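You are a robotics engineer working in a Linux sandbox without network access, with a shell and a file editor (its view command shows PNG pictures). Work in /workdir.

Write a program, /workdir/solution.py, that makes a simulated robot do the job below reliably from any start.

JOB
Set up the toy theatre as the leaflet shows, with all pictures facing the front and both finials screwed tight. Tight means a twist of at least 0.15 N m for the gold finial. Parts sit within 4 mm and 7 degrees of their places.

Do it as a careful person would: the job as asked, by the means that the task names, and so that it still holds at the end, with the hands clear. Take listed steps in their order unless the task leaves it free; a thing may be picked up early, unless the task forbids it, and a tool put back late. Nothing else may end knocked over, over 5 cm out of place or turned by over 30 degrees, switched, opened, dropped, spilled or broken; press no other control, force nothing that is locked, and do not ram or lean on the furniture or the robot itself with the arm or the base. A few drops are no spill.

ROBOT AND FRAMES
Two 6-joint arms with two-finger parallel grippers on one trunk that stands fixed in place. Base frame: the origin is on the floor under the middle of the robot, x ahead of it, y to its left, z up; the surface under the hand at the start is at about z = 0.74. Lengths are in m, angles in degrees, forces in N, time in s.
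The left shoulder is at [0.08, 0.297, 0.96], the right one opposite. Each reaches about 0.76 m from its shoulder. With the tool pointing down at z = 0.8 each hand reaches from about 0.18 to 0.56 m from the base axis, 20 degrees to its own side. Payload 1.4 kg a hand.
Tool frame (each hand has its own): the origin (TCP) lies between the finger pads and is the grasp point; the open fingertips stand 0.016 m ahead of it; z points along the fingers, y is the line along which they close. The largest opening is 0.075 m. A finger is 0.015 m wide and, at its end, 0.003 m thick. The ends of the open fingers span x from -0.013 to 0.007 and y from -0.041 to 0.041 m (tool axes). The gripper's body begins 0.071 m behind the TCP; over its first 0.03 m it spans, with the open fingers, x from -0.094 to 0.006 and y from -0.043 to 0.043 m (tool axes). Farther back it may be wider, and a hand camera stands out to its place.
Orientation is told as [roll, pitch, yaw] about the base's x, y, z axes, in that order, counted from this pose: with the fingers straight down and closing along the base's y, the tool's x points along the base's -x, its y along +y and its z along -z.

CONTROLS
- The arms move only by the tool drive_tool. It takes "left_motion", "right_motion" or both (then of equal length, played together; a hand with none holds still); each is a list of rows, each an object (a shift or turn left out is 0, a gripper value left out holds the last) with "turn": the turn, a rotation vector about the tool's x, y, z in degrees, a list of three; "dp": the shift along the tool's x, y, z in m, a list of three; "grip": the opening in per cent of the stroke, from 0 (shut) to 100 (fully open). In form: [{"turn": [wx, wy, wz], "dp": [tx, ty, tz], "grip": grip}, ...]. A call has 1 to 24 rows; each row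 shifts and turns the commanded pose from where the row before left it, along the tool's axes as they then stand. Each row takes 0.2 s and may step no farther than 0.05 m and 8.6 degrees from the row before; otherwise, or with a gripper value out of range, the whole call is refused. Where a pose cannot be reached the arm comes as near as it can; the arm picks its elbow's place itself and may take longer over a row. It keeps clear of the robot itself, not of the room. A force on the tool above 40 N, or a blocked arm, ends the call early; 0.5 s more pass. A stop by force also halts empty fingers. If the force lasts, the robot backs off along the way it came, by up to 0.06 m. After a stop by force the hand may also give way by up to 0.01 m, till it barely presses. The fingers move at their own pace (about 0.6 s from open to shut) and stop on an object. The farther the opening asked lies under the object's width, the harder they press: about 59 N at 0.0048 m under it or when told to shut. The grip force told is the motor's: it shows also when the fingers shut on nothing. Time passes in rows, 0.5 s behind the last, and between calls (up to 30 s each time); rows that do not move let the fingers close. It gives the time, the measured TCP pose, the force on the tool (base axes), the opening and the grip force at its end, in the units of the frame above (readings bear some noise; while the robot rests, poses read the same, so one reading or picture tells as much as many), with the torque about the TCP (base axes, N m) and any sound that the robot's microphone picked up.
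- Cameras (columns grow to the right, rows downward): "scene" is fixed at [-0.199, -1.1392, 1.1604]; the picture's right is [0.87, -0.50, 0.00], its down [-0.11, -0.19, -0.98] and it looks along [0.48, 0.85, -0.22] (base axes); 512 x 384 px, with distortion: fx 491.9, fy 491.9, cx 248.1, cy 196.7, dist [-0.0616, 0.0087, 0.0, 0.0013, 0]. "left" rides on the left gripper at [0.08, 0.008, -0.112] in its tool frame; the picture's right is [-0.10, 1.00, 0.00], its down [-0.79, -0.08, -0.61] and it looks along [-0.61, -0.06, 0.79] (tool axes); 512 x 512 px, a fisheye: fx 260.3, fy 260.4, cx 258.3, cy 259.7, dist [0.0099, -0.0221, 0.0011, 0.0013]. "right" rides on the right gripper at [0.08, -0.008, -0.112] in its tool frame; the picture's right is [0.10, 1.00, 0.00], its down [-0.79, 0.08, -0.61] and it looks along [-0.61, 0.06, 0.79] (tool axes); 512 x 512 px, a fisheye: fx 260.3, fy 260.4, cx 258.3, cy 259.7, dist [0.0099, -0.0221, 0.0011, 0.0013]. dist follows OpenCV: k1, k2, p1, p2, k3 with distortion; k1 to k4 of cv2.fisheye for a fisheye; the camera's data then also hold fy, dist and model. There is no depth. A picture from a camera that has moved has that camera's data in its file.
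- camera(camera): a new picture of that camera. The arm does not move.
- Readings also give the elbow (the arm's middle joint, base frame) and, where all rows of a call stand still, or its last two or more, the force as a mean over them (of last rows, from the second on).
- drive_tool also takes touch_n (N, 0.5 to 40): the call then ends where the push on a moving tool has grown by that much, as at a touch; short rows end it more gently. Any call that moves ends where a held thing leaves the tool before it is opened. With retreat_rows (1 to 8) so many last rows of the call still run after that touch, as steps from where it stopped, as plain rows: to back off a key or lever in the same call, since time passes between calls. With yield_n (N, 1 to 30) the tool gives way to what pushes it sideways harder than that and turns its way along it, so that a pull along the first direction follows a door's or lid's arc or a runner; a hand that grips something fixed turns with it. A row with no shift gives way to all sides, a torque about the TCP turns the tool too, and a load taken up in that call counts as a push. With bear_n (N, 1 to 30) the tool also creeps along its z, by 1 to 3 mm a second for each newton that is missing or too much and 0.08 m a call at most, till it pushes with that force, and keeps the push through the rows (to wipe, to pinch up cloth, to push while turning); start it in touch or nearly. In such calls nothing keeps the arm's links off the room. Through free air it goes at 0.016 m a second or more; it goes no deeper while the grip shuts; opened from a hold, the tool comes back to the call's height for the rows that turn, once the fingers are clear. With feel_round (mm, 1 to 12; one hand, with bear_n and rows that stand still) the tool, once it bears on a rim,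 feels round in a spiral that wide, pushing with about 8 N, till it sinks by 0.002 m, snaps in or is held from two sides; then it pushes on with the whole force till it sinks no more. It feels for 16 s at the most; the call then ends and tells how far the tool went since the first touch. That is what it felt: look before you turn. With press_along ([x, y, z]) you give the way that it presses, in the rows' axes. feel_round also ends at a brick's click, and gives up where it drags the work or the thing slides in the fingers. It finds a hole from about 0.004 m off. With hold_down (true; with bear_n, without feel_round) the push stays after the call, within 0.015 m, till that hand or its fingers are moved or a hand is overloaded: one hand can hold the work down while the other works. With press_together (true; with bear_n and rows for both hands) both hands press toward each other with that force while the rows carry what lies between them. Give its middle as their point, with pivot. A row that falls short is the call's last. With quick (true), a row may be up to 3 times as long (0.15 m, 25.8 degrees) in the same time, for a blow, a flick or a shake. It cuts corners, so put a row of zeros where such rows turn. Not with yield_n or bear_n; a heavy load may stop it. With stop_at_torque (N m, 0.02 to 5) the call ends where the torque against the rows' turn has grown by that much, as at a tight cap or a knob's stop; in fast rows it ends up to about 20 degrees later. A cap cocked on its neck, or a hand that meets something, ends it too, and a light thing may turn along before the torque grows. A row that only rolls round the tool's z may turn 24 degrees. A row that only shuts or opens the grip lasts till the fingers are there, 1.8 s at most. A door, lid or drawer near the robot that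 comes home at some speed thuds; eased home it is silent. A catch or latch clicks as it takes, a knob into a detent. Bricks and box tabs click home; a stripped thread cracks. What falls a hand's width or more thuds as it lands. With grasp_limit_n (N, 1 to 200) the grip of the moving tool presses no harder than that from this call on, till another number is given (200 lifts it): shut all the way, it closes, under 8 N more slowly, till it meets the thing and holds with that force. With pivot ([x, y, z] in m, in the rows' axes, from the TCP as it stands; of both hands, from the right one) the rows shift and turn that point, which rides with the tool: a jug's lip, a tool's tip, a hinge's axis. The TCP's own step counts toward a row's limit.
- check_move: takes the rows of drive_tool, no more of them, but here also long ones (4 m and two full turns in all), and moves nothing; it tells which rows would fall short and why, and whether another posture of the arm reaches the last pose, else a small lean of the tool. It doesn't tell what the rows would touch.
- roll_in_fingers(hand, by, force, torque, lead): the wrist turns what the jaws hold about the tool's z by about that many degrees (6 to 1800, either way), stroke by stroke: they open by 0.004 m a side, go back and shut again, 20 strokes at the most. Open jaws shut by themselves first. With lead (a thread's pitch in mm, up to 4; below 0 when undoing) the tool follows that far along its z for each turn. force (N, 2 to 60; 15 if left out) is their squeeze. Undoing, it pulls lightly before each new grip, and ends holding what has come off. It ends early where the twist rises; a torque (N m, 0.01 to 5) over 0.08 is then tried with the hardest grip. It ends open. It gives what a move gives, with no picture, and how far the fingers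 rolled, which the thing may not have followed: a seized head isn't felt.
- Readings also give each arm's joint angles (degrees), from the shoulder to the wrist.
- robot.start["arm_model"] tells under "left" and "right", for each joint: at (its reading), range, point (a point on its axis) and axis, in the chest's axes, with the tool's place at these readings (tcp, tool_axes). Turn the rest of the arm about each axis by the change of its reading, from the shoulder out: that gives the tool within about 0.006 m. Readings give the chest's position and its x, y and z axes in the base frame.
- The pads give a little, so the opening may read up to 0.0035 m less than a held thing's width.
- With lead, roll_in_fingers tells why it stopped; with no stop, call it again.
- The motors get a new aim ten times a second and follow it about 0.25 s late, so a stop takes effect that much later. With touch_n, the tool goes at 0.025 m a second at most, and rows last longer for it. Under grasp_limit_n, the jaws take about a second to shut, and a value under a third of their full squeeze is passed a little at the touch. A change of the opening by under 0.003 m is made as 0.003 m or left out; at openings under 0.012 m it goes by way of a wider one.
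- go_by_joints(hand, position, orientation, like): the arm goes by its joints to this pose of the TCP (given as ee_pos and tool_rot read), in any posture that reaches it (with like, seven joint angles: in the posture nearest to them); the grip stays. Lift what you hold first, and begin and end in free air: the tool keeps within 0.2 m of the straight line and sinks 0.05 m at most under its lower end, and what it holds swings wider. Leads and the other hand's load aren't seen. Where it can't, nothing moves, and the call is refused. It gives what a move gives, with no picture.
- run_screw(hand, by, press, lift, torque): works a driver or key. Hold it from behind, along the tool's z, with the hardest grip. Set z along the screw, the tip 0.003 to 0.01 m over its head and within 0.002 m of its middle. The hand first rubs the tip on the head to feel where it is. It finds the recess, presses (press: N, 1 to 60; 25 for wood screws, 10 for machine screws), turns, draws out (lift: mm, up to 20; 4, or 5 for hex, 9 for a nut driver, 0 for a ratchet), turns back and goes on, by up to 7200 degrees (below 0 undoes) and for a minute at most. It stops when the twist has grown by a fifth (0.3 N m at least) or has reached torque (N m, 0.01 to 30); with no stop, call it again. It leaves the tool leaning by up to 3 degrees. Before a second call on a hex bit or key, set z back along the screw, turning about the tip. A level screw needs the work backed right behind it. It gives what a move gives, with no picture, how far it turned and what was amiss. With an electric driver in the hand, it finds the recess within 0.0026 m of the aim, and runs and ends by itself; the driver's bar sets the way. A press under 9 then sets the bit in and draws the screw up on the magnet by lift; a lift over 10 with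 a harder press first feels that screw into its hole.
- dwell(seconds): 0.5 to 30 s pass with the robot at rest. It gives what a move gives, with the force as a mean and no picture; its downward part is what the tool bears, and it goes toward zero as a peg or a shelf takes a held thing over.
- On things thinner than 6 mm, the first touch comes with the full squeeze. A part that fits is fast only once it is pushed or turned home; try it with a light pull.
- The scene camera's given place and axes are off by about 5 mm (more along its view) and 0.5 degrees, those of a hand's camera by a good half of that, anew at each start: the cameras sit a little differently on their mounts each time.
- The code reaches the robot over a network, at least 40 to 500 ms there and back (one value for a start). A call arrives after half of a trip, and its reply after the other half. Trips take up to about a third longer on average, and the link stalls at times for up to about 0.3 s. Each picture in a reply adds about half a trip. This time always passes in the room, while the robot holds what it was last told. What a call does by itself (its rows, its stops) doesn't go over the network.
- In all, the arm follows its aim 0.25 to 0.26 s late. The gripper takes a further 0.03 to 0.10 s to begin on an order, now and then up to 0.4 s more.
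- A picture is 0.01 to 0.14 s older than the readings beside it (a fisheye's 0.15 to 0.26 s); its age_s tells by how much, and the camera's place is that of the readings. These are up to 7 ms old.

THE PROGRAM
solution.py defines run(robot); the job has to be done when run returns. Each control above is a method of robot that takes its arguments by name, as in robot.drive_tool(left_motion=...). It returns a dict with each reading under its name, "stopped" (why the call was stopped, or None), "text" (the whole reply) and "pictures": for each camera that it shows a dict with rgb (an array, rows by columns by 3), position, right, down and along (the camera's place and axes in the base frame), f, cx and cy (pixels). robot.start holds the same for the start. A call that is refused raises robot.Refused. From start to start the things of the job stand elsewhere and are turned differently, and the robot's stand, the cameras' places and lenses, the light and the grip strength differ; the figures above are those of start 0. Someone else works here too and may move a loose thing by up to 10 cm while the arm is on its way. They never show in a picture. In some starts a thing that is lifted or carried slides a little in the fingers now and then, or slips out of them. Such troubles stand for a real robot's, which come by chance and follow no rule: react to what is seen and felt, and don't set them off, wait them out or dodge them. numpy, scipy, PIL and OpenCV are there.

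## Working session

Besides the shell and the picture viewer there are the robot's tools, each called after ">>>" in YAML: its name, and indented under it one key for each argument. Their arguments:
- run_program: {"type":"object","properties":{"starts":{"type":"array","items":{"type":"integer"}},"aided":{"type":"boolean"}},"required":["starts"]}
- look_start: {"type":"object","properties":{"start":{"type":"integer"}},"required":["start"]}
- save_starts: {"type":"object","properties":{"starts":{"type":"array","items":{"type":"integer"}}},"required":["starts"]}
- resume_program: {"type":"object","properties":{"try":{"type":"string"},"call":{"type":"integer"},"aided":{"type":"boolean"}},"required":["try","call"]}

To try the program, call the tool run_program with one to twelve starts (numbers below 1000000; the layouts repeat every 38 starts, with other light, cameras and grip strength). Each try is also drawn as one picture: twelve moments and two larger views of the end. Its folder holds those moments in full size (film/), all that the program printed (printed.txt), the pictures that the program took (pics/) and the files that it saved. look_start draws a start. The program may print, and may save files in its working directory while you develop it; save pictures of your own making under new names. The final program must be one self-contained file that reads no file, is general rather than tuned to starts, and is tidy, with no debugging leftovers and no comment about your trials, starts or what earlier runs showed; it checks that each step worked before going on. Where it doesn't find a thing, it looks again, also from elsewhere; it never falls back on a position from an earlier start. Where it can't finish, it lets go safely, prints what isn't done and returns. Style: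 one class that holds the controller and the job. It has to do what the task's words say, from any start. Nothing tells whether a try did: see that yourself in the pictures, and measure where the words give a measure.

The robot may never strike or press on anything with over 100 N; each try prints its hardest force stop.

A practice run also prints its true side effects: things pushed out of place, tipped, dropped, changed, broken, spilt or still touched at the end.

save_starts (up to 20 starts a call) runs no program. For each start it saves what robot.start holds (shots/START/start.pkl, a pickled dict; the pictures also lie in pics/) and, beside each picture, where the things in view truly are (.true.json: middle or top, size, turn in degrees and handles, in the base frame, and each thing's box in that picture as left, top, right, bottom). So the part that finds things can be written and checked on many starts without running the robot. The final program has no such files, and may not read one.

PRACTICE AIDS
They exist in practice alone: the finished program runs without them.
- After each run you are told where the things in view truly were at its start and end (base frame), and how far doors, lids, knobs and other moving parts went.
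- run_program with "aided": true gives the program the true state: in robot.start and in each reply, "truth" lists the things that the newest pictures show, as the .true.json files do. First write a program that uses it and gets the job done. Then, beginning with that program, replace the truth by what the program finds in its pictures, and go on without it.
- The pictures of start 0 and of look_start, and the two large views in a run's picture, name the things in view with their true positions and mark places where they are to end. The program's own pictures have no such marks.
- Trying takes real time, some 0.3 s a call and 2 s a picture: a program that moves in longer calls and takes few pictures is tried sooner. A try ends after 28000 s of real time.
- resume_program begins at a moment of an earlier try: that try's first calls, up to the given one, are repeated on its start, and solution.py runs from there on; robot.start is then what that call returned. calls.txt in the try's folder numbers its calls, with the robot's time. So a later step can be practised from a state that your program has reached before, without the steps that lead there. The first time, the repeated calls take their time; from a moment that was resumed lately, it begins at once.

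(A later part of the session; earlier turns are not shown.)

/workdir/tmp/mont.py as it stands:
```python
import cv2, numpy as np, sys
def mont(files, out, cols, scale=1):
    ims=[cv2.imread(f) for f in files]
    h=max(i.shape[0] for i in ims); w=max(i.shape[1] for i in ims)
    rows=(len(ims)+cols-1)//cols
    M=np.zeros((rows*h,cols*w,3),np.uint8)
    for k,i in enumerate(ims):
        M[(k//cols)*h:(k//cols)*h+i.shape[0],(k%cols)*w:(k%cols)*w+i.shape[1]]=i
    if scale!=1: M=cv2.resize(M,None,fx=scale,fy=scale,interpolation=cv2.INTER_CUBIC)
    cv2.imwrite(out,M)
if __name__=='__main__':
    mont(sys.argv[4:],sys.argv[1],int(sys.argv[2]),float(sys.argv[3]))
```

View /workdir/runs/004_start8/film.png

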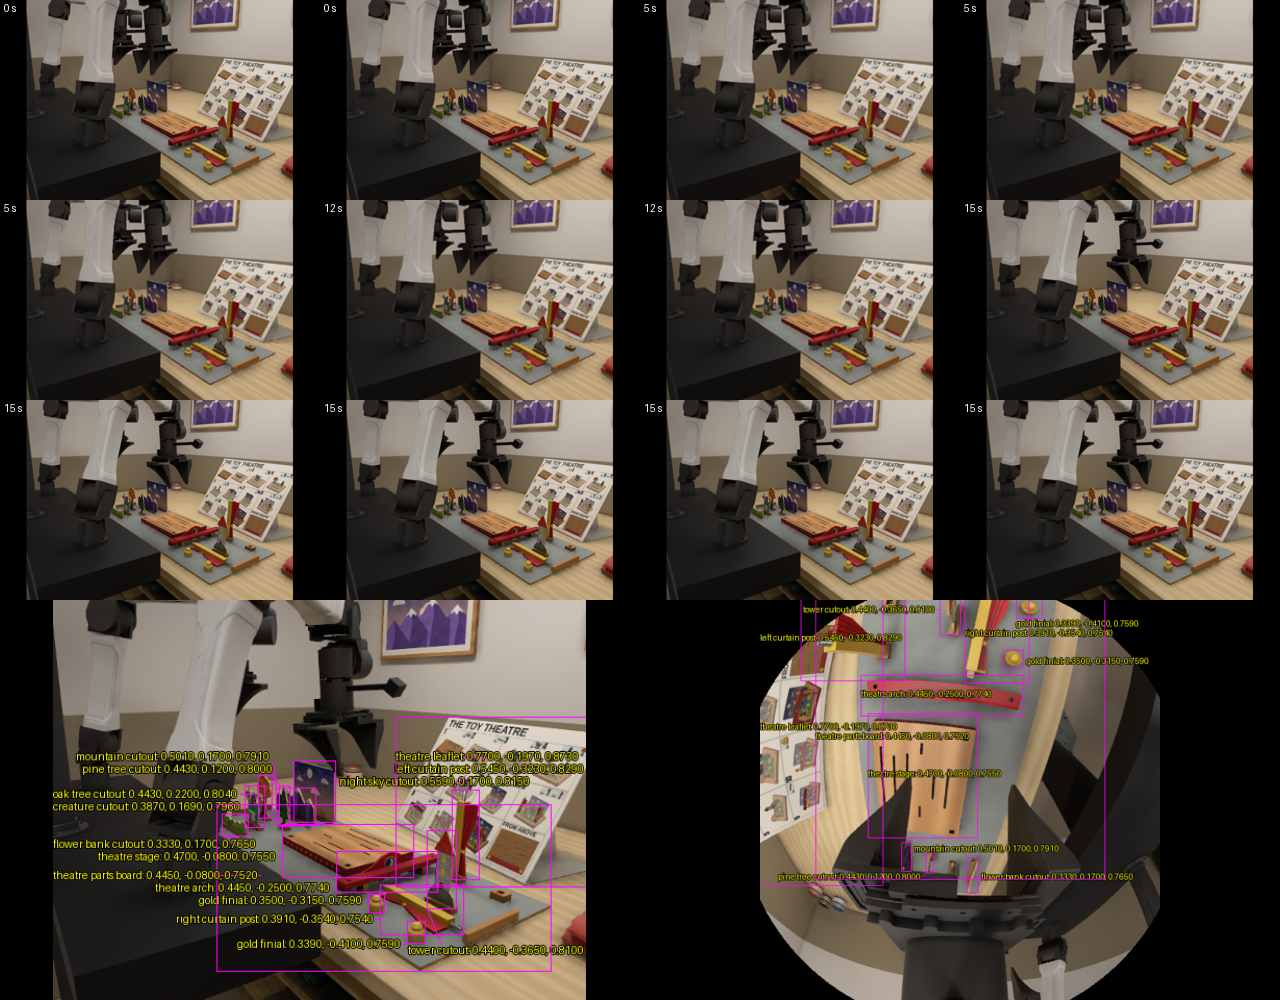

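```bash
cd /workdir
mkdir -p dev; cat > dev/base.py <<'EOF'
import numpy as np, pickle, json
from scipy.spatial.transform import Rotation as Rot
R0=np.diag([-1.,1,-1])
def rot(rpy): return Rot.from_euler('xyz',rpy,degrees=True).as_matrix()@R0
def rpy(R): return Rot.from_matrix(R@R0).as_euler('xyz',degrees=True)
def pose(p,R=np.eye(3)):
    T=np.eye(4); T[:3,:3]=R; T[:3,3]=p; return T
def inv(T):
    return pose(-T[:3,:3].T@T[:3,3],T[:3,:3].T)
def rv(w): return Rot.from_rotvec(w).as_matrix()
def logR(R): return Rot.from_matrix(R).as_rotvec()
IDX=[0,1,3,4,5,6]
class Chain:
    def __init__(s,m,chest=(0,0,0.96)):
        s.q0=np.radians(np.array(m['at'])[IDX]); s.lim=np.radians(np.array(m['range'])[IDX])
        s.pt=np.array(m['point'])[IDX]+chest; a=np.array(m['axis'])[IDX]; s.ax=a/np.linalg.norm(a,axis=1)[:,None]
        U,_,V=np.linalg.svd(np.array(m['tool_axes']).T)
        s.T0=pose(np.array(m['tcp'])+chest,U@V)
    def fk(s,q,full=False):
        T=np.eye(4); P=[];A=[]
        for i in range(6):
            P.append(T[:3,:3]@s.pt[i]+T[:3,3]); A.append(T[:3,:3]@s.ax[i])
            R=rv(s.ax[i]*(q[i]-s.q0[i])); T=T@pose(s.pt[i]-R@s.pt[i],R)
        T=T@s.T0
        return (T,np.array(P),np.array(A)) if full else T
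    def ik(s,T,q,n=60):
        q=np.array(q,float)
        for k in range(n):
            F,P,A=s.fk(q,True)
            e=np.r_[T[:3,3]-F[:3,3],0.2*logR(T[:3,:3]@F[:3,:3].T)]
            if np.linalg.norm(e)<1e-5: break
            J=np.vstack([np.cross(A,F[:3,3]-P).T,0.2*A.T])
            d=np.linalg.solve(J.T@J+1e-4*np.eye(6),J.T@e)
            q=np.clip(q+d*min(1,0.4/np.abs(d).max()),s.lim[:,0],s.lim[:,1])
        return q,np.linalg.norm(e)
class Dev:
    def __init__(s,robot):
        s.r=robot; s.last=dict(robot.start); s.shots=[]; s.log=open('log.txt','w')
    def upd(s,r):
        s.last.update(r); 
        extra=[l for l in r['text'].split('\n') if not l.startswith(('left_','right_','chest','time','left joints','right joints'))]
        if r['stopped'] or extra: s.say('  !',r['stopped'],extra)
        return r
    def say(s,*a): print(*a,file=s.log,flush=True)
    def T(s,h): return pose(s.last[h+'_ee_pos'],rot(s.last[h+'_tool_rot']))
    def rows(s,A,B,step=0.03,ang=8.0):
        w=logR(A[:3,:3].T@B[:3,:3]); d=B[:3,3]-A[:3,3]
        n=max(1,int(np.ceil(max(np.linalg.norm(d)/step,np.degrees(np.linalg.norm(w))/ang))))
        return [{'dp':((A[:3,:3]@rv(w*k/n)).T@d/n).tolist(),'turn':np.degrees(w/n).tolist()} for k in range(n)]
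    def move(s,h,T,step=0.03,**kw):
        rows=s.rows(s.T(h),T,step)
        for k in range(0,len(rows),24):
            r=s.upd(s.r.drive_tool(**{h+'_motion':rows[k:k+24]},**kw))
            if r['stopped']: break
        return r
    def go(s,h,p,o,**kw): return s.move(h,pose(p,rot(o)),**kw)
    def joints(s,h,p,o,**kw): return s.upd(s.r.go_by_joints(hand=h,position=list(map(float,p)),orientation=list(map(float,o)),**kw))
    def grip(s,h,g,**kw): return s.upd(s.r.drive_tool(**{h+'_motion':[{'grip':g}]},**kw))
    def shot(s,c,tag=''):
        r=s.r.camera(camera=c); p=r['pictures'][c]
        s.shots.append(dict(pic=p,cam=c,tag=tag,truth=r.get('truth'),read={k:v for k,v in s.last.items() if k not in('pictures','truth','text')}))
        s.say('shot',len(s.shots)-1,c,tag,s.last.get(c+'_ee_pos'),s.last.get(c+'_tool_rot'))
        return p
    def save(s): pickle.dump(s.shots,open('shots.pkl','wb'))
EOF
python3 - <<'EOF'
import sys; sys.path.insert(0,'dev')
from base import *
np.set_printoptions(precision=4,suppress=True,linewidth=160)
for st in (0,1,5):
  s=pickle.load(open(f'shots/{st}/start.pkl','rb'))
  for h in ('left','right'):
    c=Chain(s['arm_model'][h])
    T,P,A=c.fk(np.radians([0,0,90,90,90,0]),True)
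    print(st,h,P[:,[0,1,2]].ravel(),T[:3,3],rpy(T[:3,:3]))
print(A)
c=Chain(s['arm_model']['right'])
q0=np.radians([0,20,90,70,90,0])
print('reach from shoulder axis (r) for tool pitch; rows z')
for pitch in (20,0,-20,-45,-70,-90):
  out=[]
  for z in (0.76,0.8,0.85,0.9,0.95,1.0,1.05):
    ok=[r for r in np.arange(0.05,0.8,0.02) if c.ik(pose([0.06+r,-0.3,z],rot([0,pitch,0])),q0)[1]<1e-3]
    out.append(f'z{z}:{min(ok):.2f}-{max(ok):.2f}' if ok else f'z{z}:none')
  print(pitch,*out)
EOF
```

```text
0 left [0.06   0.3    0.9191 0.08   0.2999 0.96   0.08   0.3    1.224  0.325  0.3    1.284  0.3645 0.3    1.2101 0.325  0.3    1.1747] [0.281  0.3001 1.0438] [ 0.0002 -0.0001 -0.0004]
0 right [ 0.06   -0.3     0.9191  0.08   -0.3     0.96    0.08   -0.2999  1.224   0.325  -0.3     1.2841  0.3645 -0.3     1.21    0.325  -0.2999  1.1748] [ 0.281  -0.3     1.0437] [ 0.002  -0.0027  0.0004]
1 left [0.06   0.3    0.9191 0.08   0.2999 0.96   0.08   0.3    1.224  0.325  0.3    1.284  0.3645 0.3    1.21   0.325  0.3    1.1747] [0.2811 0.3    1.0437] [ 0.0057 -0.006   0.004 ]
1 right [ 0.06   -0.3     0.9191  0.08   -0.3     0.96    0.08   -0.3     1.224   0.325  -0.3     1.284   0.3645 -0.3     1.21    0.325  -0.2999  1.1747] [ 0.2811 -0.2999  1.0437] [ 0.0003  0.0069 -0.0007]
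5 left [0.06   0.3    0.9191 0.08   0.3    0.96   0.0799 0.3    1.224  0.325  0.3    1.2841 0.3645 0.3    1.21   0.325  0.3    1.1748] [0.281  0.3    1.0438] [ 0.003  -0.0007  0.0032]
5 right [ 0.06   -0.3     0.9191  0.08   -0.2999  0.96    0.08   -0.2999  1.224   0.3249 -0.3     1.2841  0.3645 -0.3     1.21    0.325  -0.3     1.1747] [ 0.281  -0.3     1.0437] [-0.0026 -0.0045  0.0015]
[[ 0.      0.      1.    ]
 [ 0.      1.      0.    ]
 [ 0.      1.     -0.    ]
 [ 0.      1.     -0.    ]
 [-1.      0.     -0.    ]
 [ 0.0001 -0.     -1.    ]]
reach from shoulder axis (r) for tool pitch; rows z
20 z0.76:0.05-0.39 z0.8:0.05-0.39 z0.85:0.05-0.37 z0.9:0.05-0.33 z0.95:0.05-0.25 z1.0:none z1.05:none
0 z0.76:0.07-0.49 z0.8:0.05-0.47 z0.85:0.05-0.47 z0.9:0.05-0.45 z0.95:0.05-0.41 z1.0:0.09-0.35 z1.05:none
-20 z0.76:0.15-0.57 z0.8:0.09-0.57 z0.85:0.05-0.55 z0.9:0.05-0.53 z0.95:0.05-0.51 z1.0:0.07-0.49 z1.05:0.11-0.45
-45 z0.76:0.25-0.67 z0.8:0.25-0.67 z0.85:0.15-0.65 z0.9:0.11-0.65 z0.95:0.07-0.63 z1.0:0.05-0.61 z1.05:0.05-0.57
-70 z0.76:0.41-0.73 z0.8:0.37-0.73 z0.85:0.33-0.73 z0.9:0.29-0.73 z0.95:0.21-0.73 z1.0:0.17-0.71 z1.05:0.13-0.69
-90 z0.76:0.59-0.75 z0.8:0.57-0.75 z0.85:0.53-0.77 z0.9:0.47-0.77 z0.95:0.35-0.77 z1.0:0.29-0.77 z1.05:0.23-0.75
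```

```bash
cd /workdir
cat >> dev/base.py <<'EOF'
LIM=np.array([[-148,173],[-88,118],[2,175],[-88,88],[2,178],[-118,118.]])
L1,L2,BEND=0.264,np.hypot(0.245,0.06),np.arctan2(0.06,0.245)
def ik(h,T):
    """returns q (deg), reach slack (m)"""
    sg=1 if h=='left' else -1
    R=T[:3,:3]; W=T[:3,3]-R@[0.044,0,0.1663]-[0.06,0.3*sg,0.96]
    az=np.arctan2(W[1],W[0]); er=np.array([np.cos(az),np.sin(az),0]); et=np.array([-er[1],er[0],0])
    z=R[:,2]; u=np.array([z@er,z[2]]); u/=np.linalg.norm(u)+1e-12
    j4=np.array([W@er-0.02,W[2]])-0.074*u; d=np.linalg.norm(j4)
    c=np.clip((d*d-L1*L1-L2*L2)/(2*L1*L2),-1,1); b=np.arccos(c)
    a1=np.arctan2(j4[0],j4[1])-np.arctan2(L2*np.sin(b),L1+L2*np.cos(b))
    q3=b+BEND; q4=(np.arctan2(u[0],u[1])-a1-q3+np.pi)%(2*np.pi)-np.pi
    q5=np.pi/2+sg*np.arcsin(np.clip(z@et,-1,1))
    n=u[1]*er-u[0]*np.array([0,0,1.])
    q6=-sg*np.arctan2(n@R[:,1],n@R[:,0])
    return np.degrees([-sg*az,a1,q3,q4,q5,q6]), L1+L2-d
def ok(h,T,m=3,s=0.004):
    q,sl=ik(h,T); return sl>s and (q>LIM[:,0]+m).all() and (q<LIM[:,1]-m).all()
CAM={'left':([0.08,0.008,-0.112],[[-0.10,1,0],[-0.79,-0.08,-0.61],[-0.61,-0.06,0.79]]),'right':([0.08,-0.008,-0.112],[[0.10,1,0],[-0.79,0.08,-0.61],[-0.61,0.06,0.79]])}
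def camT(h):
    U,_,V=np.linalg.svd(np.array(CAM[h][1]).T); return pose(CAM[h][0],U@V)
def look(h,target,dist,az,el,off=18,roll=0):
    """tool pose so that the camera sees target (off deg above the picture's centre), looking toward azimuth az, el deg below horizontal"""
    a,e=np.radians([az,el]); d=np.array([np.cos(a)*np.cos(e),np.sin(a)*np.cos(e),-np.sin(e)])
    pos=np.array(target)-dist*d
    R=rv(d*np.radians(roll))@rv([0,0,a])@rot([0,-(90-el)+37.7-off,0])
    return pose(pos-R@np.array(CAM[h][0]),R)
EOF
python3 - <<'EOF'
import sys; sys.path.insert(0,'dev')
from base import *
np.set_printoptions(precision=3,suppress=True,linewidth=160)
s=pickle.load(open(f'shots/0/start.pkl','rb'))
for h in ('left','right'):
    c=Chain(s['arm_model'][h])
    for q in ([10,30,60,40,120,30],[-20,50,40,-20,50,-100]):
        print(h,q,ik(h,c.fk(np.radians(q))))
# feasibility of card grips: tool z in the y-z plane
def cardT(x,y,z,phi,side):
    return pose([x,y,z],rv([np.radians(phi),0,0])@rot([0,0,90*side]))
for sx,sy in [(0.47,0.02),(0.47,-0.13),(0.52,0.07),(0.52,0.02),(0.52,-0.08),(0.57,0.02)]:
  for h in ('left','right'):
    res=[]
    for side in (1,-1):
      for phi in range(-90,91,5):
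        for gy,gz in [(y,0.115) for y in (-0.075,-0.04,0,0.04,0.075)]+[(np.sign(-phi)*0.07,z) for z in (0.06,0.09)]:
            a=[ik(h,cardT(sx+0.089,sy+0.25+gy,0.746+gz+dz,phi,side)) for dz in (0,0.03)]
            b=[ik(h,cardT(sx+0.066,sy+gy,0.754+gz+dz,phi,side)) for dz in (0,0.03)]
            f=lambda L:min(sl if ((q>LIM[:,0]+2)&(q<LIM[:,1]-2)).all() else -1 for q,sl in L)
            res.append((min(f(a),f(b)),f(a),f(b),side,phi,gy,gz))
    print(sx,sy,h,'both',np.array(max(res)),'place only',np.array(max(res,key=lambda r:r[2]))[2:])
EOF
```

```text
left [10, 30, 60, 40, 120, 30] (array([  9.997,  29.986,  60.01 ,  40.003, 119.998, -29.996]), np.float64(0.04145524812236989))
left [-20, 50, 40, -20, 50, -100] (array([-20.004,  50.033,  39.909, -19.944,  49.996,  99.997]), np.float64(0.013374342042248522))
right [10, 30, 60, 40, 120, 30] (array([ 10.   ,  29.997,  60.005,  39.996, 119.998, -29.998]), np.float64(0.04144649814913065))
right [-20, 50, 40, -20, 50, -100] (array([-19.996,  50.009,  39.952, -19.963,  50.003, 100.001]), np.float64(0.013418290419271672))
0.47 0.02 left both [  0.017   0.017   0.024  -1.    -55.     -0.075   0.115] place only [  0.13   -1.    -90.      0.075   0.115]
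0.47 0.02 right both [ 0.01   0.01   0.125  1.    90.    -0.075  0.115] place only [ 0.125  1.    90.    -0.075  0.115]
0.47 -0.13 left both [  0.062   0.062   0.062  -1.    -85.      0.      0.115] place only [  0.096  -1.    -90.      0.075   0.115]
0.47 -0.13 right both [ 0.046  0.046  0.069  1.    85.     0.     0.115] place only [ 0.129  1.    90.     0.04   0.115]
0.52 0.07 left both [ -1.     -1.      0.078  -1.    -90.      0.      0.115] place only [  0.078  -1.    -90.      0.      0.115]
0.52 0.07 right both [-0.059 -0.059  0.066  1.    90.    -0.075  0.115] place only [ 0.066  1.    90.    -0.075  0.115]
0.52 0.02 left both [ -1.     -1.      0.08   -1.    -90.      0.075   0.115] place only [  0.08   -1.    -90.      0.075   0.115]
0.52 0.02 right both [-0.032 -0.032  0.076  1.    90.    -0.075  0.115] place only [ 0.076  1.    90.    -0.075  0.115]
0.52 -0.08 left both [  0.008   0.057   0.008  -1.    -90.     -0.075   0.115] place only [  0.064  -1.    -90.      0.075   0.115]
0.52 -0.08 right both [ 0.002  0.003  0.002  1.    80.    -0.07   0.09 ] place only [ 0.079  1.    90.     0.     0.115]
0.57 0.02 left both [ -1.     -1.      0.027  -1.    -90.      0.04    0.115] place only [  0.027  -1.    -90.      0.04    0.115]
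0.57 0.02 right both [-0.076 -0.076  0.027  1.    90.    -0.075  0.115] place only [ 0.027  1.    90.    -0.075  0.115]
```

```bash
cd /workdir; sed -i 's/q6=-sg\*np.arctan2/q6=sg*np.arctan2/' dev/base.py; cat >> dev/base.py <<'EOF'
def survey(d,h,target,dist,az,el,tag,off=18,roll=0,via=0.98):
    T=look(h,target,dist,az,el,off,roll)
    if not ok(h,T): d.say('skip',tag,ik(h,T)); return
    try: d.joints(h,T[:3,3],rpy(T[:3,:3]))
    except Exception as e: d.say('refused',tag,str(e)[:100]); return
    d.upd(d.r.dwell(seconds=0.5))
    d.shot(h,tag)
EOF
cat > solution.py <<'EOF'
import sys; sys.path.insert(0,'/workdir/dev')
from base import *
def run(robot):
    d=Dev(robot); S=np.array([0.37,-0.03,0.764])
    d.joints('right',[0.25,-0.45,0.98],[0,0,0])
    h='left'
    for az,el,di in [(0,70,0.3),(0,85,0.24),(-60,75,0.24),(-90,85,0.22),(-90,60,0.24)]:
        survey(d,h,S,di,az,el,f'stage{az}_{el}')
    d.joints('left',[0.3,0.2,1.0],[0,0,0])
    for az,el,di in [(0,70,0.33),(0,50,0.33),(-90,70,0.33),(-70,50,0.33),(50,60,0.33)]:
        survey(d,h,S+[-0.02,0.25,0.03],di,az,el,f'rack{az}_{el}')
    d.joints('left',[0.25,0.45,0.98],[0,0,0])
    h='right'
    for az,el,di in [(0,75,0.33),(0,50,0.35),(90,70,0.33),(70,45,0.36),(-50,60,0.35)]:
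        survey(d,h,S+[0.0,-0.25,0.03],di,az,el,f'right{az}_{el}')
    survey(d,h,[0.66,-0.03,0.87],0.33,10,40,'leaflet',off=20)
    d.shot('scene')
    d.save()
EOF
```

```text
(no output)
```

>>> run_program:
  starts: [23]

```text
start 23: the program ran to its end; ended at 34 s after 34 calls; force stops 0; side effects: none; picture: runs/005_start23/film.png
truly, at the start (base frame, m): flower bank cutout middle [0.233, 0.22, 0.765], turned -90.0 degrees; creature cutout middle [0.287, 0.219, 0.796], turned -90.0 degrees; oak tree cutout middle [0.343, 0.27, 0.804], turned -90.0 degrees; pine tree cutout middle [0.343, 0.17, 0.8], turned -90.0 degrees; tower cutout middle [0.34, -0.315, 0.81], turned -90.0 degrees; mountain cutout middle [0.401, 0.22, 0.791], turned -90.0 degrees; night sky cutout middle [0.459, 0.22, 0.815], turned -90.0 degrees; left curtain post middle [0.445, -0.273, 0.829], turned -90.0 degrees; right curtain post middle [0.5, -0.329, 0.754], turned -119.0 degrees; theatre arch middle [0.345, -0.2, 0.774], turned -180.0 degrees; gold finial middle [0.25, -0.265, 0.759], turned -90.0 degrees; gold finial middle [0.254, -0.354, 0.759], turned -146.0 degrees; theatre stage middle [0.37, -0.03, 0.755], turned -90.0 degrees; theatre parts board middle [0.345, -0.03, 0.752], turned -90.0 degrees; theatre leaflet middle [0.671, -0.024, 0.873], turned -95.0 degrees
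truly, at the end (base frame, m): flower bank cutout middle [0.233, 0.22, 0.765], turned -90.0 degrees; creature cutout middle [0.287, 0.219, 0.796], turned -90.0 degrees; oak tree cutout middle [0.343, 0.27, 0.804], turned -90.0 degrees; pine tree cutout middle [0.343, 0.17, 0.8], turned -90.0 degrees; tower cutout middle [0.34, -0.315, 0.81], turned -90.0 degrees; mountain cutout middle [0.401, 0.22, 0.791], turned -90.0 degrees; night sky cutout middle [0.459, 0.22, 0.815], turned -90.0 degrees; left curtain post middle [0.445, -0.273, 0.829], turned -90.0 degrees; right curtain post middle [0.5, -0.329, 0.754], turned -119.0 degrees; theatre arch middle [0.345, -0.2, 0.774], turned -180.0 degrees; gold finial middle [0.25, -0.265, 0.759], turned -90.0 degrees; gold finial middle [0.254, -0.354, 0.759], turned -146.0 degrees; theatre stage middle [0.37, -0.03, 0.755], turned -90.0 degrees; theatre parts board middle [0.345, -0.03, 0.752], turned -90.0 degrees; theatre leaflet middle [0.671, -0.024, 0.873], turned -95.0 degrees; folded red t-shirt middle [0.5, -0.564, 0.771], turned -89.0 degrees
```

```bash
cd /workdir; cut -c1-200 runs/005_start23/log.txt; python3 tmp/mont.py tmp/a.png 4 1 $(ls runs/005_start23/pics/*.png | grep -v /000_)
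```

```text
skip stage0_70 (array([45.59014653, 51.10378929, 41.43534902, 87.25092485, 90.21430522,
       45.58975391]), np.float64(0.01497398034819708))
skip stage0_85 (array([ 38.63978097,  75.70273943,  13.76078511, 102.11689321,
        80.88294038,  37.71334239]), np.float64(-0.037052391152740616))
skip stage-60_75 (array([ 49.33001151,  72.9800543 ,  13.76078511,  97.8782519 ,
        90.86927165, -10.6349292 ]), np.float64(-0.008312405890051888))
skip stage-90_85 (array([ 55.8099768 ,  77.66944561,  13.76078511, 100.8134722 ,
        98.19812682, -33.30924786]), np.float64(-0.02946622140150701))
shot 0 left stage-90_60 [0.3618, -0.0081, 0.8778] [0.2, -10.3, -89.9]
shot 1 left rack0_70 [0.3151, 0.2116, 0.9921] [0.1, 0.0, 0.1]
shot 2 left rack0_50 [0.2523, 0.2116, 0.9699] [-0.3, -19.8, -0.1]
shot 3 left rack-90_70 [0.341, 0.2526, 0.9926] [0.5, -0.2, -89.9]
shot 4 left rack-70_50 [0.3098, 0.3098, 0.97] [-0.1, -20.0, -70.0]
shot 5 left rack50_60 [0.3131, 0.1637, 0.9841] [0.0, -10.1, 49.8]
skip right0_75 (array([ 4.5400534 , 19.58046942, 79.23782473, 85.86702415, 89.62838136,
        4.52485046]), np.float64(0.08195949424567334))
shot 6 right right0_50 [0.2591, -0.2718, 0.9847] [-0.2, -19.9, -0.1]
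shot 7 right right90_70 [0.3616, -0.3125, 0.9928] [-0.1, -0.1, 89.6]
shot 8 right right70_45 [0.3185, -0.4047, 0.9807] [0.0, -25.0, 70.2]
shot 9 right right-50_60 [0.3255, -0.2172, 1.0001] [-0.4, -9.8, -50.1]
skip leaflet (array([ 30.21949816,  55.48756632,  13.76078511,  80.07453797,
       100.64256678,  17.29253686]), np.float64(-0.009579534810656098))
shot 10 scene  None None
```

View /workdir/tmp/a.png

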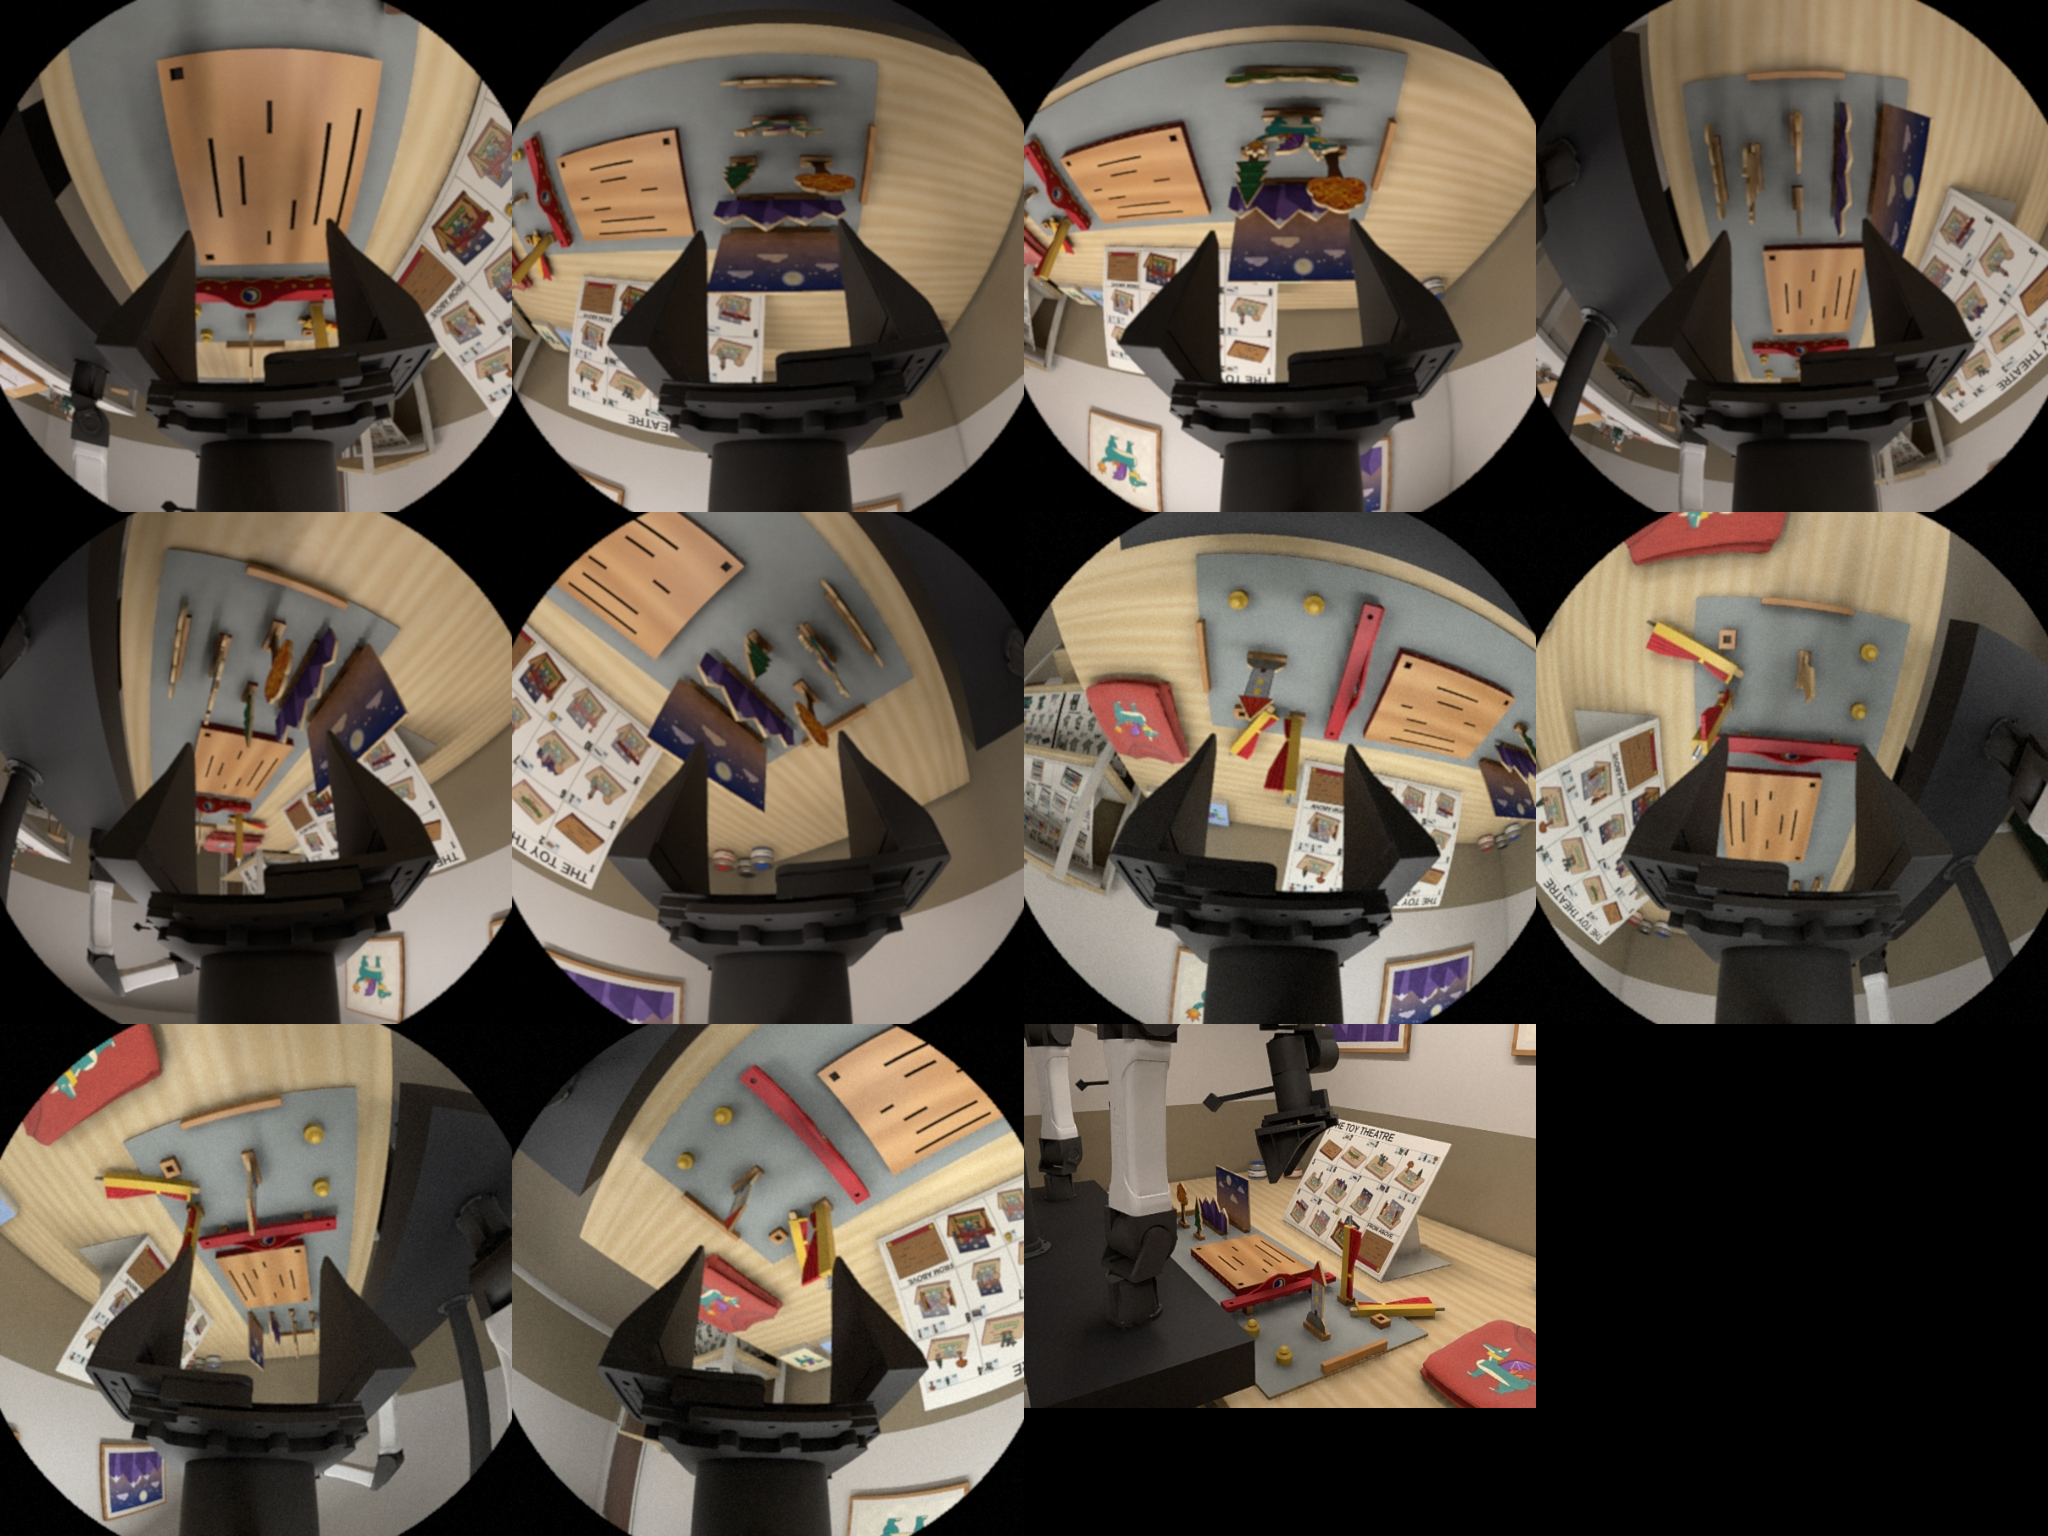

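```bash
cd /workdir; cat > dev/vis.py <<'EOF'
import numpy as np, cv2, pickle
from base import *
from scipy.optimize import least_squares
class View:
    def __init__(s,p):
        s.rgb=p['rgb']; s.f=np.array([p['f'],p['fy']]); s.c=np.array([p['cx'],p['cy']]); s.k=np.array(p['dist']); s.fish=p['model']=='fisheye'
        U,_,V=np.linalg.svd(np.array([p['right'],p['down'],p['along']]).T); s.T=pose(p['position'],U@V); s.T0=s.T.copy()
        s.img=s.rgb.astype(np.float32)
    def pc(s,X):
        x,y,z=X[...,0],X[...,1],X[...,2]; k=s.k
        if s.fish:
            r=np.hypot(x,y)+1e-12; t=np.arctan2(r,z); t2=t*t
            g=t*(1+t2*(k[0]+t2*(k[1]+t2*(k[2]+t2*k[3]))))/r
            return np.stack([x*g,y*g],-1)*s.f+s.c
        a,b=x/z,y/z; r2=a*a+b*b; g=1+r2*(k[0]+r2*(k[1]+r2*k[4]))
        return np.stack([a*g+2*k[2]*a*b+k[3]*(r2+2*a*a),b*g+k[2]*(r2+2*b*b)+2*k[3]*a*b],-1)*s.f+s.c
    def proj(s,P,T=None):
        T=s.T if T is None else T
        return s.pc((np.asarray(P,float)-T[:3,3])@T[:3,:3])
    def ray(s,uv):
        d=(np.asarray(uv,float)-s.c)/s.f; r=np.linalg.norm(d,axis=-1,keepdims=True)+1e-12; t=r.copy(); k=s.k
        for _ in range(12):
            t2=t*t; t=r/(1+t2*(k[0]+t2*(k[1]+t2*(k[2]+t2*k[3])))) if s.fish else r/(1+t2*(k[0]+t2*k[1]))
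        X=np.concatenate([d/r*np.sin(t),np.cos(t)],-1) if s.fish else np.concatenate([d/r*t,np.ones_like(t)],-1)
        return X@s.T[:3,:3].T/np.linalg.norm(X,axis=-1,keepdims=True)
    def hit(s,uv,ax,val):
        d=s.ray(uv); return s.T[:3,3]+d*((val-s.T[ax,3])/d[...,ax])[...,None]
    def sample(s,uv,img=None,interp=cv2.INTER_CUBIC):
        uv=uv.astype(np.float32); return cv2.remap(s.img if img is None else img,uv[...,0],uv[...,1],interp)
    def rect(s,o,ex,ey,nx,ny):
        u,v=np.meshgrid(np.arange(nx),np.arange(ny))
        return s.sample(s.proj(np.array(o)+u[...,None]*np.array(ex)+v[...,None]*np.array(ey)))
def bump(T,x): return pose(T[:3,3]+x[:3],rv(x[3:])@T[:3,:3])
def save(fn,im,sc=1):
    im=np.clip(im,0,255).astype(np.uint8)
    if sc!=1: im=cv2.resize(im,None,fx=sc,fy=sc,interpolation=cv2.INTER_CUBIC)
    cv2.imwrite(fn,im[...,::-1] if im.ndim==3 else im)
def grid(im,x0,y0,step,major=10,flipx=1,flipy=1):
    """draw mm grid on rectified picture: pixel (u,v) = (x0+flipx*u*step, y0+flipy*v*step) mm"""
    im=np.ascontiguousarray(np.clip(im,0,255).astype(np.uint8)); h,w=im.shape[:2]; ov=im.copy()
    for m in range(-1000,1000,major):
        u=int(round((m-x0)*flipx/step)); v=int(round((m-y0)*flipy/step))
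        if 0<=u<w: cv2.line(ov,(u,0),(u,h),(0,255,255),1)
        if 0<=v<h: cv2.line(ov,(0,v),(w,v),(0,255,255),1)
    im=cv2.addWeighted(im,0.75,ov,0.25,0)
    for m in range(-1000,1000,major*2):
        u=int(round((m-x0)*flipx/step)); v=int(round((m-y0)*flipy/step))
        if 0<=u<w: cv2.putText(im,str(m),(u+1,11),0,0.38,(255,255,0),1)
        if 0<=v<h: cv2.putText(im,str(m),(1,v-1),0,0.38,(255,255,0),1)
    return im
EOF
cat > tmp/m1.py <<'EOF'
import sys; sys.path.insert(0,'dev')
from vis import *
np.set_printoptions(precision=2,suppress=True,linewidth=160)
sh=pickle.load(open('runs/005_start23/shots.pkl','rb'))
v=View(sh[0]['pic']); S=np.array([0.37,-0.03,0.764])
C=np.array([[-84,114,0],[84,114,0],[84,-114,0],[-84,-114,0]])/1000
print(v.proj(S+C))
uv=np.array([[157,60],[381,62],[334,262],[198,265]])
r=least_squares(lambda x:(v.proj(S+C,bump(v.T0,x))-uv).ravel(),np.zeros(6)); v.T=bump(v.T0,r.x); print(r.x*[1e3,1e3,1e3,57.3,57.3,57.3],r.fun)
im=v.rect(S+[0.095,0.125,0],[0,-0.00025,0],[-0.00025,0,0],1000,760)
save('tmp/a.png',grid(im,125,95,0.25,10,-1,-1))
EOF
python3 tmp/m1.py
```

```text
[[147.02  70.75]
 [365.61  51.9 ]
 [341.78 254.41]
 [206.22 264.82]]
[-12.51  -1.32  -5.22   0.11  -0.2    4.99] [-0.37 -0.49 -0.45  0.91  1.16 -0.17 -0.37 -0.22]
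```

View /workdir/tmp/a.png

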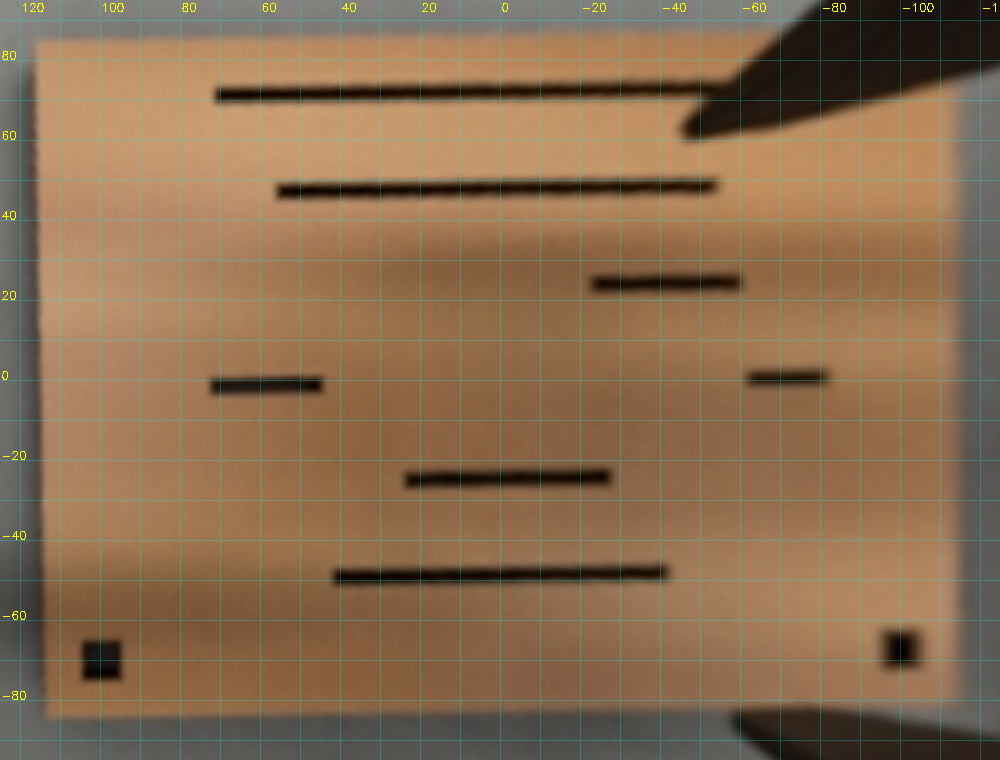

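```bash
cd /workdir
cat > solution.py <<'EOF'
import sys; sys.path.insert(0,'/workdir/dev')
from base import *
def run(robot):
    d=Dev(robot); S=np.array([0.37,-0.03,0.764])
    def rep(h,tag): d.say(tag,d.last[h+'_ee_pos'],d.last[h+'_tool_rot'],d.last[h+'_wrist_force'],d.last[h+'_width'])
    def tr(): 
        d.shot('scene'); d.say([(t['name'][8:13],t['centre'],t['yaw']) for t in d.shots[-1]['truth'] if t['name'] in('theatre stage','theatre parts board')])
    d.joints('left',[0.25,0.42,0.98],[0,0,0])
    h='right'
    d.joints(h,[0.25,-0.03,0.85],[0,0,90]); d.grip(h,0); d.shot(h,'shut')
    d.go(h,[0.25,-0.03,0.80],[0,0,90]); rep(h,'above')
    d.go(h,[0.25,-0.03,0.74],[0,0,90],step=0.005,touch_n=4); rep(h,'touch')
    p=np.array(d.last[h+'_ee_pos'])+[0,0,0.010]
    d.go(h,p,[0,0,90]); rep(h,'up'); d.shot(h,'low')
    for k in range(8):
        d.upd(robot.drive_tool(right_motion=[{'dp':(d.T(h)[:3,:3].T@[0.005,0,0]).tolist()}]*2)); rep(h,'push')
    tr()
    d.go(h,p,[0,0,90]); d.go(h,p+[0,0,0.15],[0,0,90])
    # gripper pictures
    d.joints(h,[0.30,-0.10,0.90],[0,0,0]); d.grip(h,100)
    survey(d,'left',[0.31,-0.10,0.95],0.30,-90,10,'grip_side',off=20)
    d.joints(h,[0.30,-0.10,0.90],[0,0,-80]); d.upd(robot.dwell(seconds=0.5)); d.shot('left','grip_back'); d.shot('right','open')
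    d.grip(h,0); d.shot('left','grip_back_shut'); d.shot('right','shut')
    d.joints(h,[0.30,-0.10,0.90],[0,0,90]); d.upd(robot.dwell(seconds=0.5)); d.shot('left','grip_front_shut');
    d.grip(h,100); d.shot('left','grip_front'); d.shot('scene')
    d.save()
EOF
```

```text
(no output)
```

>>> run_program:
  starts: [23]
  aided: true

```text
start 23: the program ran to its end; ended at 38 s after 37 calls; force stops 0; side effects: none; picture: runs/006_start23/film.png
truly, at the start (base frame, m): flower bank cutout middle [0.233, 0.22, 0.765], turned -90.0 degrees; creature cutout middle [0.287, 0.219, 0.796], turned -90.0 degrees; oak tree cutout middle [0.343, 0.27, 0.804], turned -90.0 degrees; pine tree cutout middle [0.343, 0.17, 0.8], turned -90.0 degrees; tower cutout middle [0.34, -0.315, 0.81], turned -90.0 degrees; mountain cutout middle [0.401, 0.22, 0.791], turned -90.0 degrees; night sky cutout middle [0.459, 0.22, 0.815], turned -90.0 degrees; left curtain post middle [0.445, -0.273, 0.829], turned -90.0 degrees; right curtain post middle [0.5, -0.329, 0.754], turned -119.0 degrees; theatre arch middle [0.345, -0.2, 0.774], turned -180.0 degrees; gold finial middle [0.25, -0.265, 0.759], turned -90.0 degrees; gold finial middle [0.254, -0.354, 0.759], turned -146.0 degrees; theatre stage middle [0.37, -0.03, 0.755], turned -90.0 degrees; theatre parts board middle [0.345, -0.03, 0.752], turned -90.0 degrees; theatre leaflet middle [0.671, -0.024, 0.873], turned -95.0 degrees
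truly, at the end (base frame, m): flower bank cutout middle [0.233, 0.22, 0.765], turned -90.0 degrees; creature cutout middle [0.287, 0.219, 0.796], turned -90.0 degrees; oak tree cutout middle [0.343, 0.27, 0.804], turned -90.0 degrees; pine tree cutout middle [0.343, 0.17, 0.8], turned -90.0 degrees; tower cutout middle [0.34, -0.315, 0.81], turned -90.0 degrees; mountain cutout middle [0.401, 0.22, 0.791], turned -90.0 degrees; night sky cutout middle [0.459, 0.22, 0.815], turned -90.0 degrees; left curtain post middle [0.445, -0.273, 0.829], turned -90.0 degrees; right curtain post middle [0.5, -0.329, 0.754], turned -119.0 degrees; theatre arch middle [0.345, -0.2, 0.774], turned -180.0 degrees; gold finial middle [0.25, -0.265, 0.759], turned -90.0 degrees; gold finial middle [0.254, -0.354, 0.759], turned -146.0 degrees; theatre parts board middle [0.345, -0.03, 0.752], turned -90.0 degrees; theatre stage middle [0.4, -0.032, 0.755], turned -88.0 degrees; theatre leaflet middle [0.671, -0.024, 0.873], turned -95.0 degrees
```

```bash
cd /workdir; R=$(ls -d runs/*start* | tail -1); cut -c1-200 $R/log.txt; python3 tmp/mont.py tmp/a.png 4 1 $(ls $R/pics/*.png | grep -v /000_ | grep -v scene)
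```

```text
shot 0 right shut [0.2506, -0.0295, 0.8515] [0.0, -0.4, 89.9]
above [0.2504, -0.0304, 0.8024] [0.0, 0.2, 89.9] [0.7, -1.5, 0.7] 0.0
  ! stopped in row 10 (right hand): the force on the tool changed by as much as was asked; the commanded pose now lies on the row's line, as far along as the tool got ["stopped in row 10 (right hand):
touch [0.2492, -0.0311, 0.7633] [0.1, 0.4, 90.0] [0.5, -0.9, 0.2] 0.0
up [0.2498, -0.0305, 0.7703] [-0.2, 0.0, 89.9] [1.0, 1.6, -1.7] 0.0
shot 1 right low [0.2498, -0.0305, 0.7703] [-0.2, 0.0, 89.9]
push [0.2584, -0.0297, 0.7733] [-0.4, -0.4, 90.0] [-0.5, -0.9, 0.5] 0.0
push [0.2685, -0.0303, 0.7734] [-0.3, -0.1, 89.9] [-2.8, -2.8, 0.3] 0.0
push [0.2734, -0.0304, 0.7727] [0.4, 0.1, 90.0] [-2.6, -1.4, -0.1] 0.0
push [0.2749, -0.0303, 0.7728] [2.3, 0.2, 89.9] [-4.4, -1.4, 0.6] 0.0
push [0.2764, -0.031, 0.7728] [4.0, 0.2, 89.8] [-4.5, 0.3, 1.2] 0.0
push [0.287, -0.0341, 0.7736] [4.4, 0.5, 90.1] [-3.5, 2.6, 1.6] 0.0
push [0.2965, -0.0349, 0.7736] [4.7, 0.4, 90.2] [-4.6, -1.4, -0.3] 0.0
push [0.3072, -0.0357, 0.7738] [4.6, 0.6, 90.1] [-3.8, -0.9, -0.7] 0.0
shot 2 scene  None None
[('parts', [0.345, -0.03, 0.752], -90.0), ('stage', [0.4, -0.032, 0.755], -88.0)]
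shot 3 left grip_side [0.3036, 0.0596, 1.0201] [-0.3, -61.9, -89.4]
shot 4 left grip_back [0.3035, 0.0596, 1.0201] [-0.3, -61.9, -89.4]
shot 5 right open [0.2999, -0.0995, 0.8991] [-0.3, 0.0, -79.5]
shot 6 left grip_back_shut [0.3035, 0.0596, 1.0201] [-0.3, -61.9, -89.4]
shot 7 right shut [0.299, -0.1001, 0.8996] [-0.3, -0.1, -79.9]
shot 8 left grip_front_shut [0.3034, 0.0596, 1.02] [-0.3, -61.9, -89.4]
shot 9 left grip_front [0.3033, 0.0596, 1.02] [-0.3, -61.9, -89.4]
shot 10 scene  None None
```

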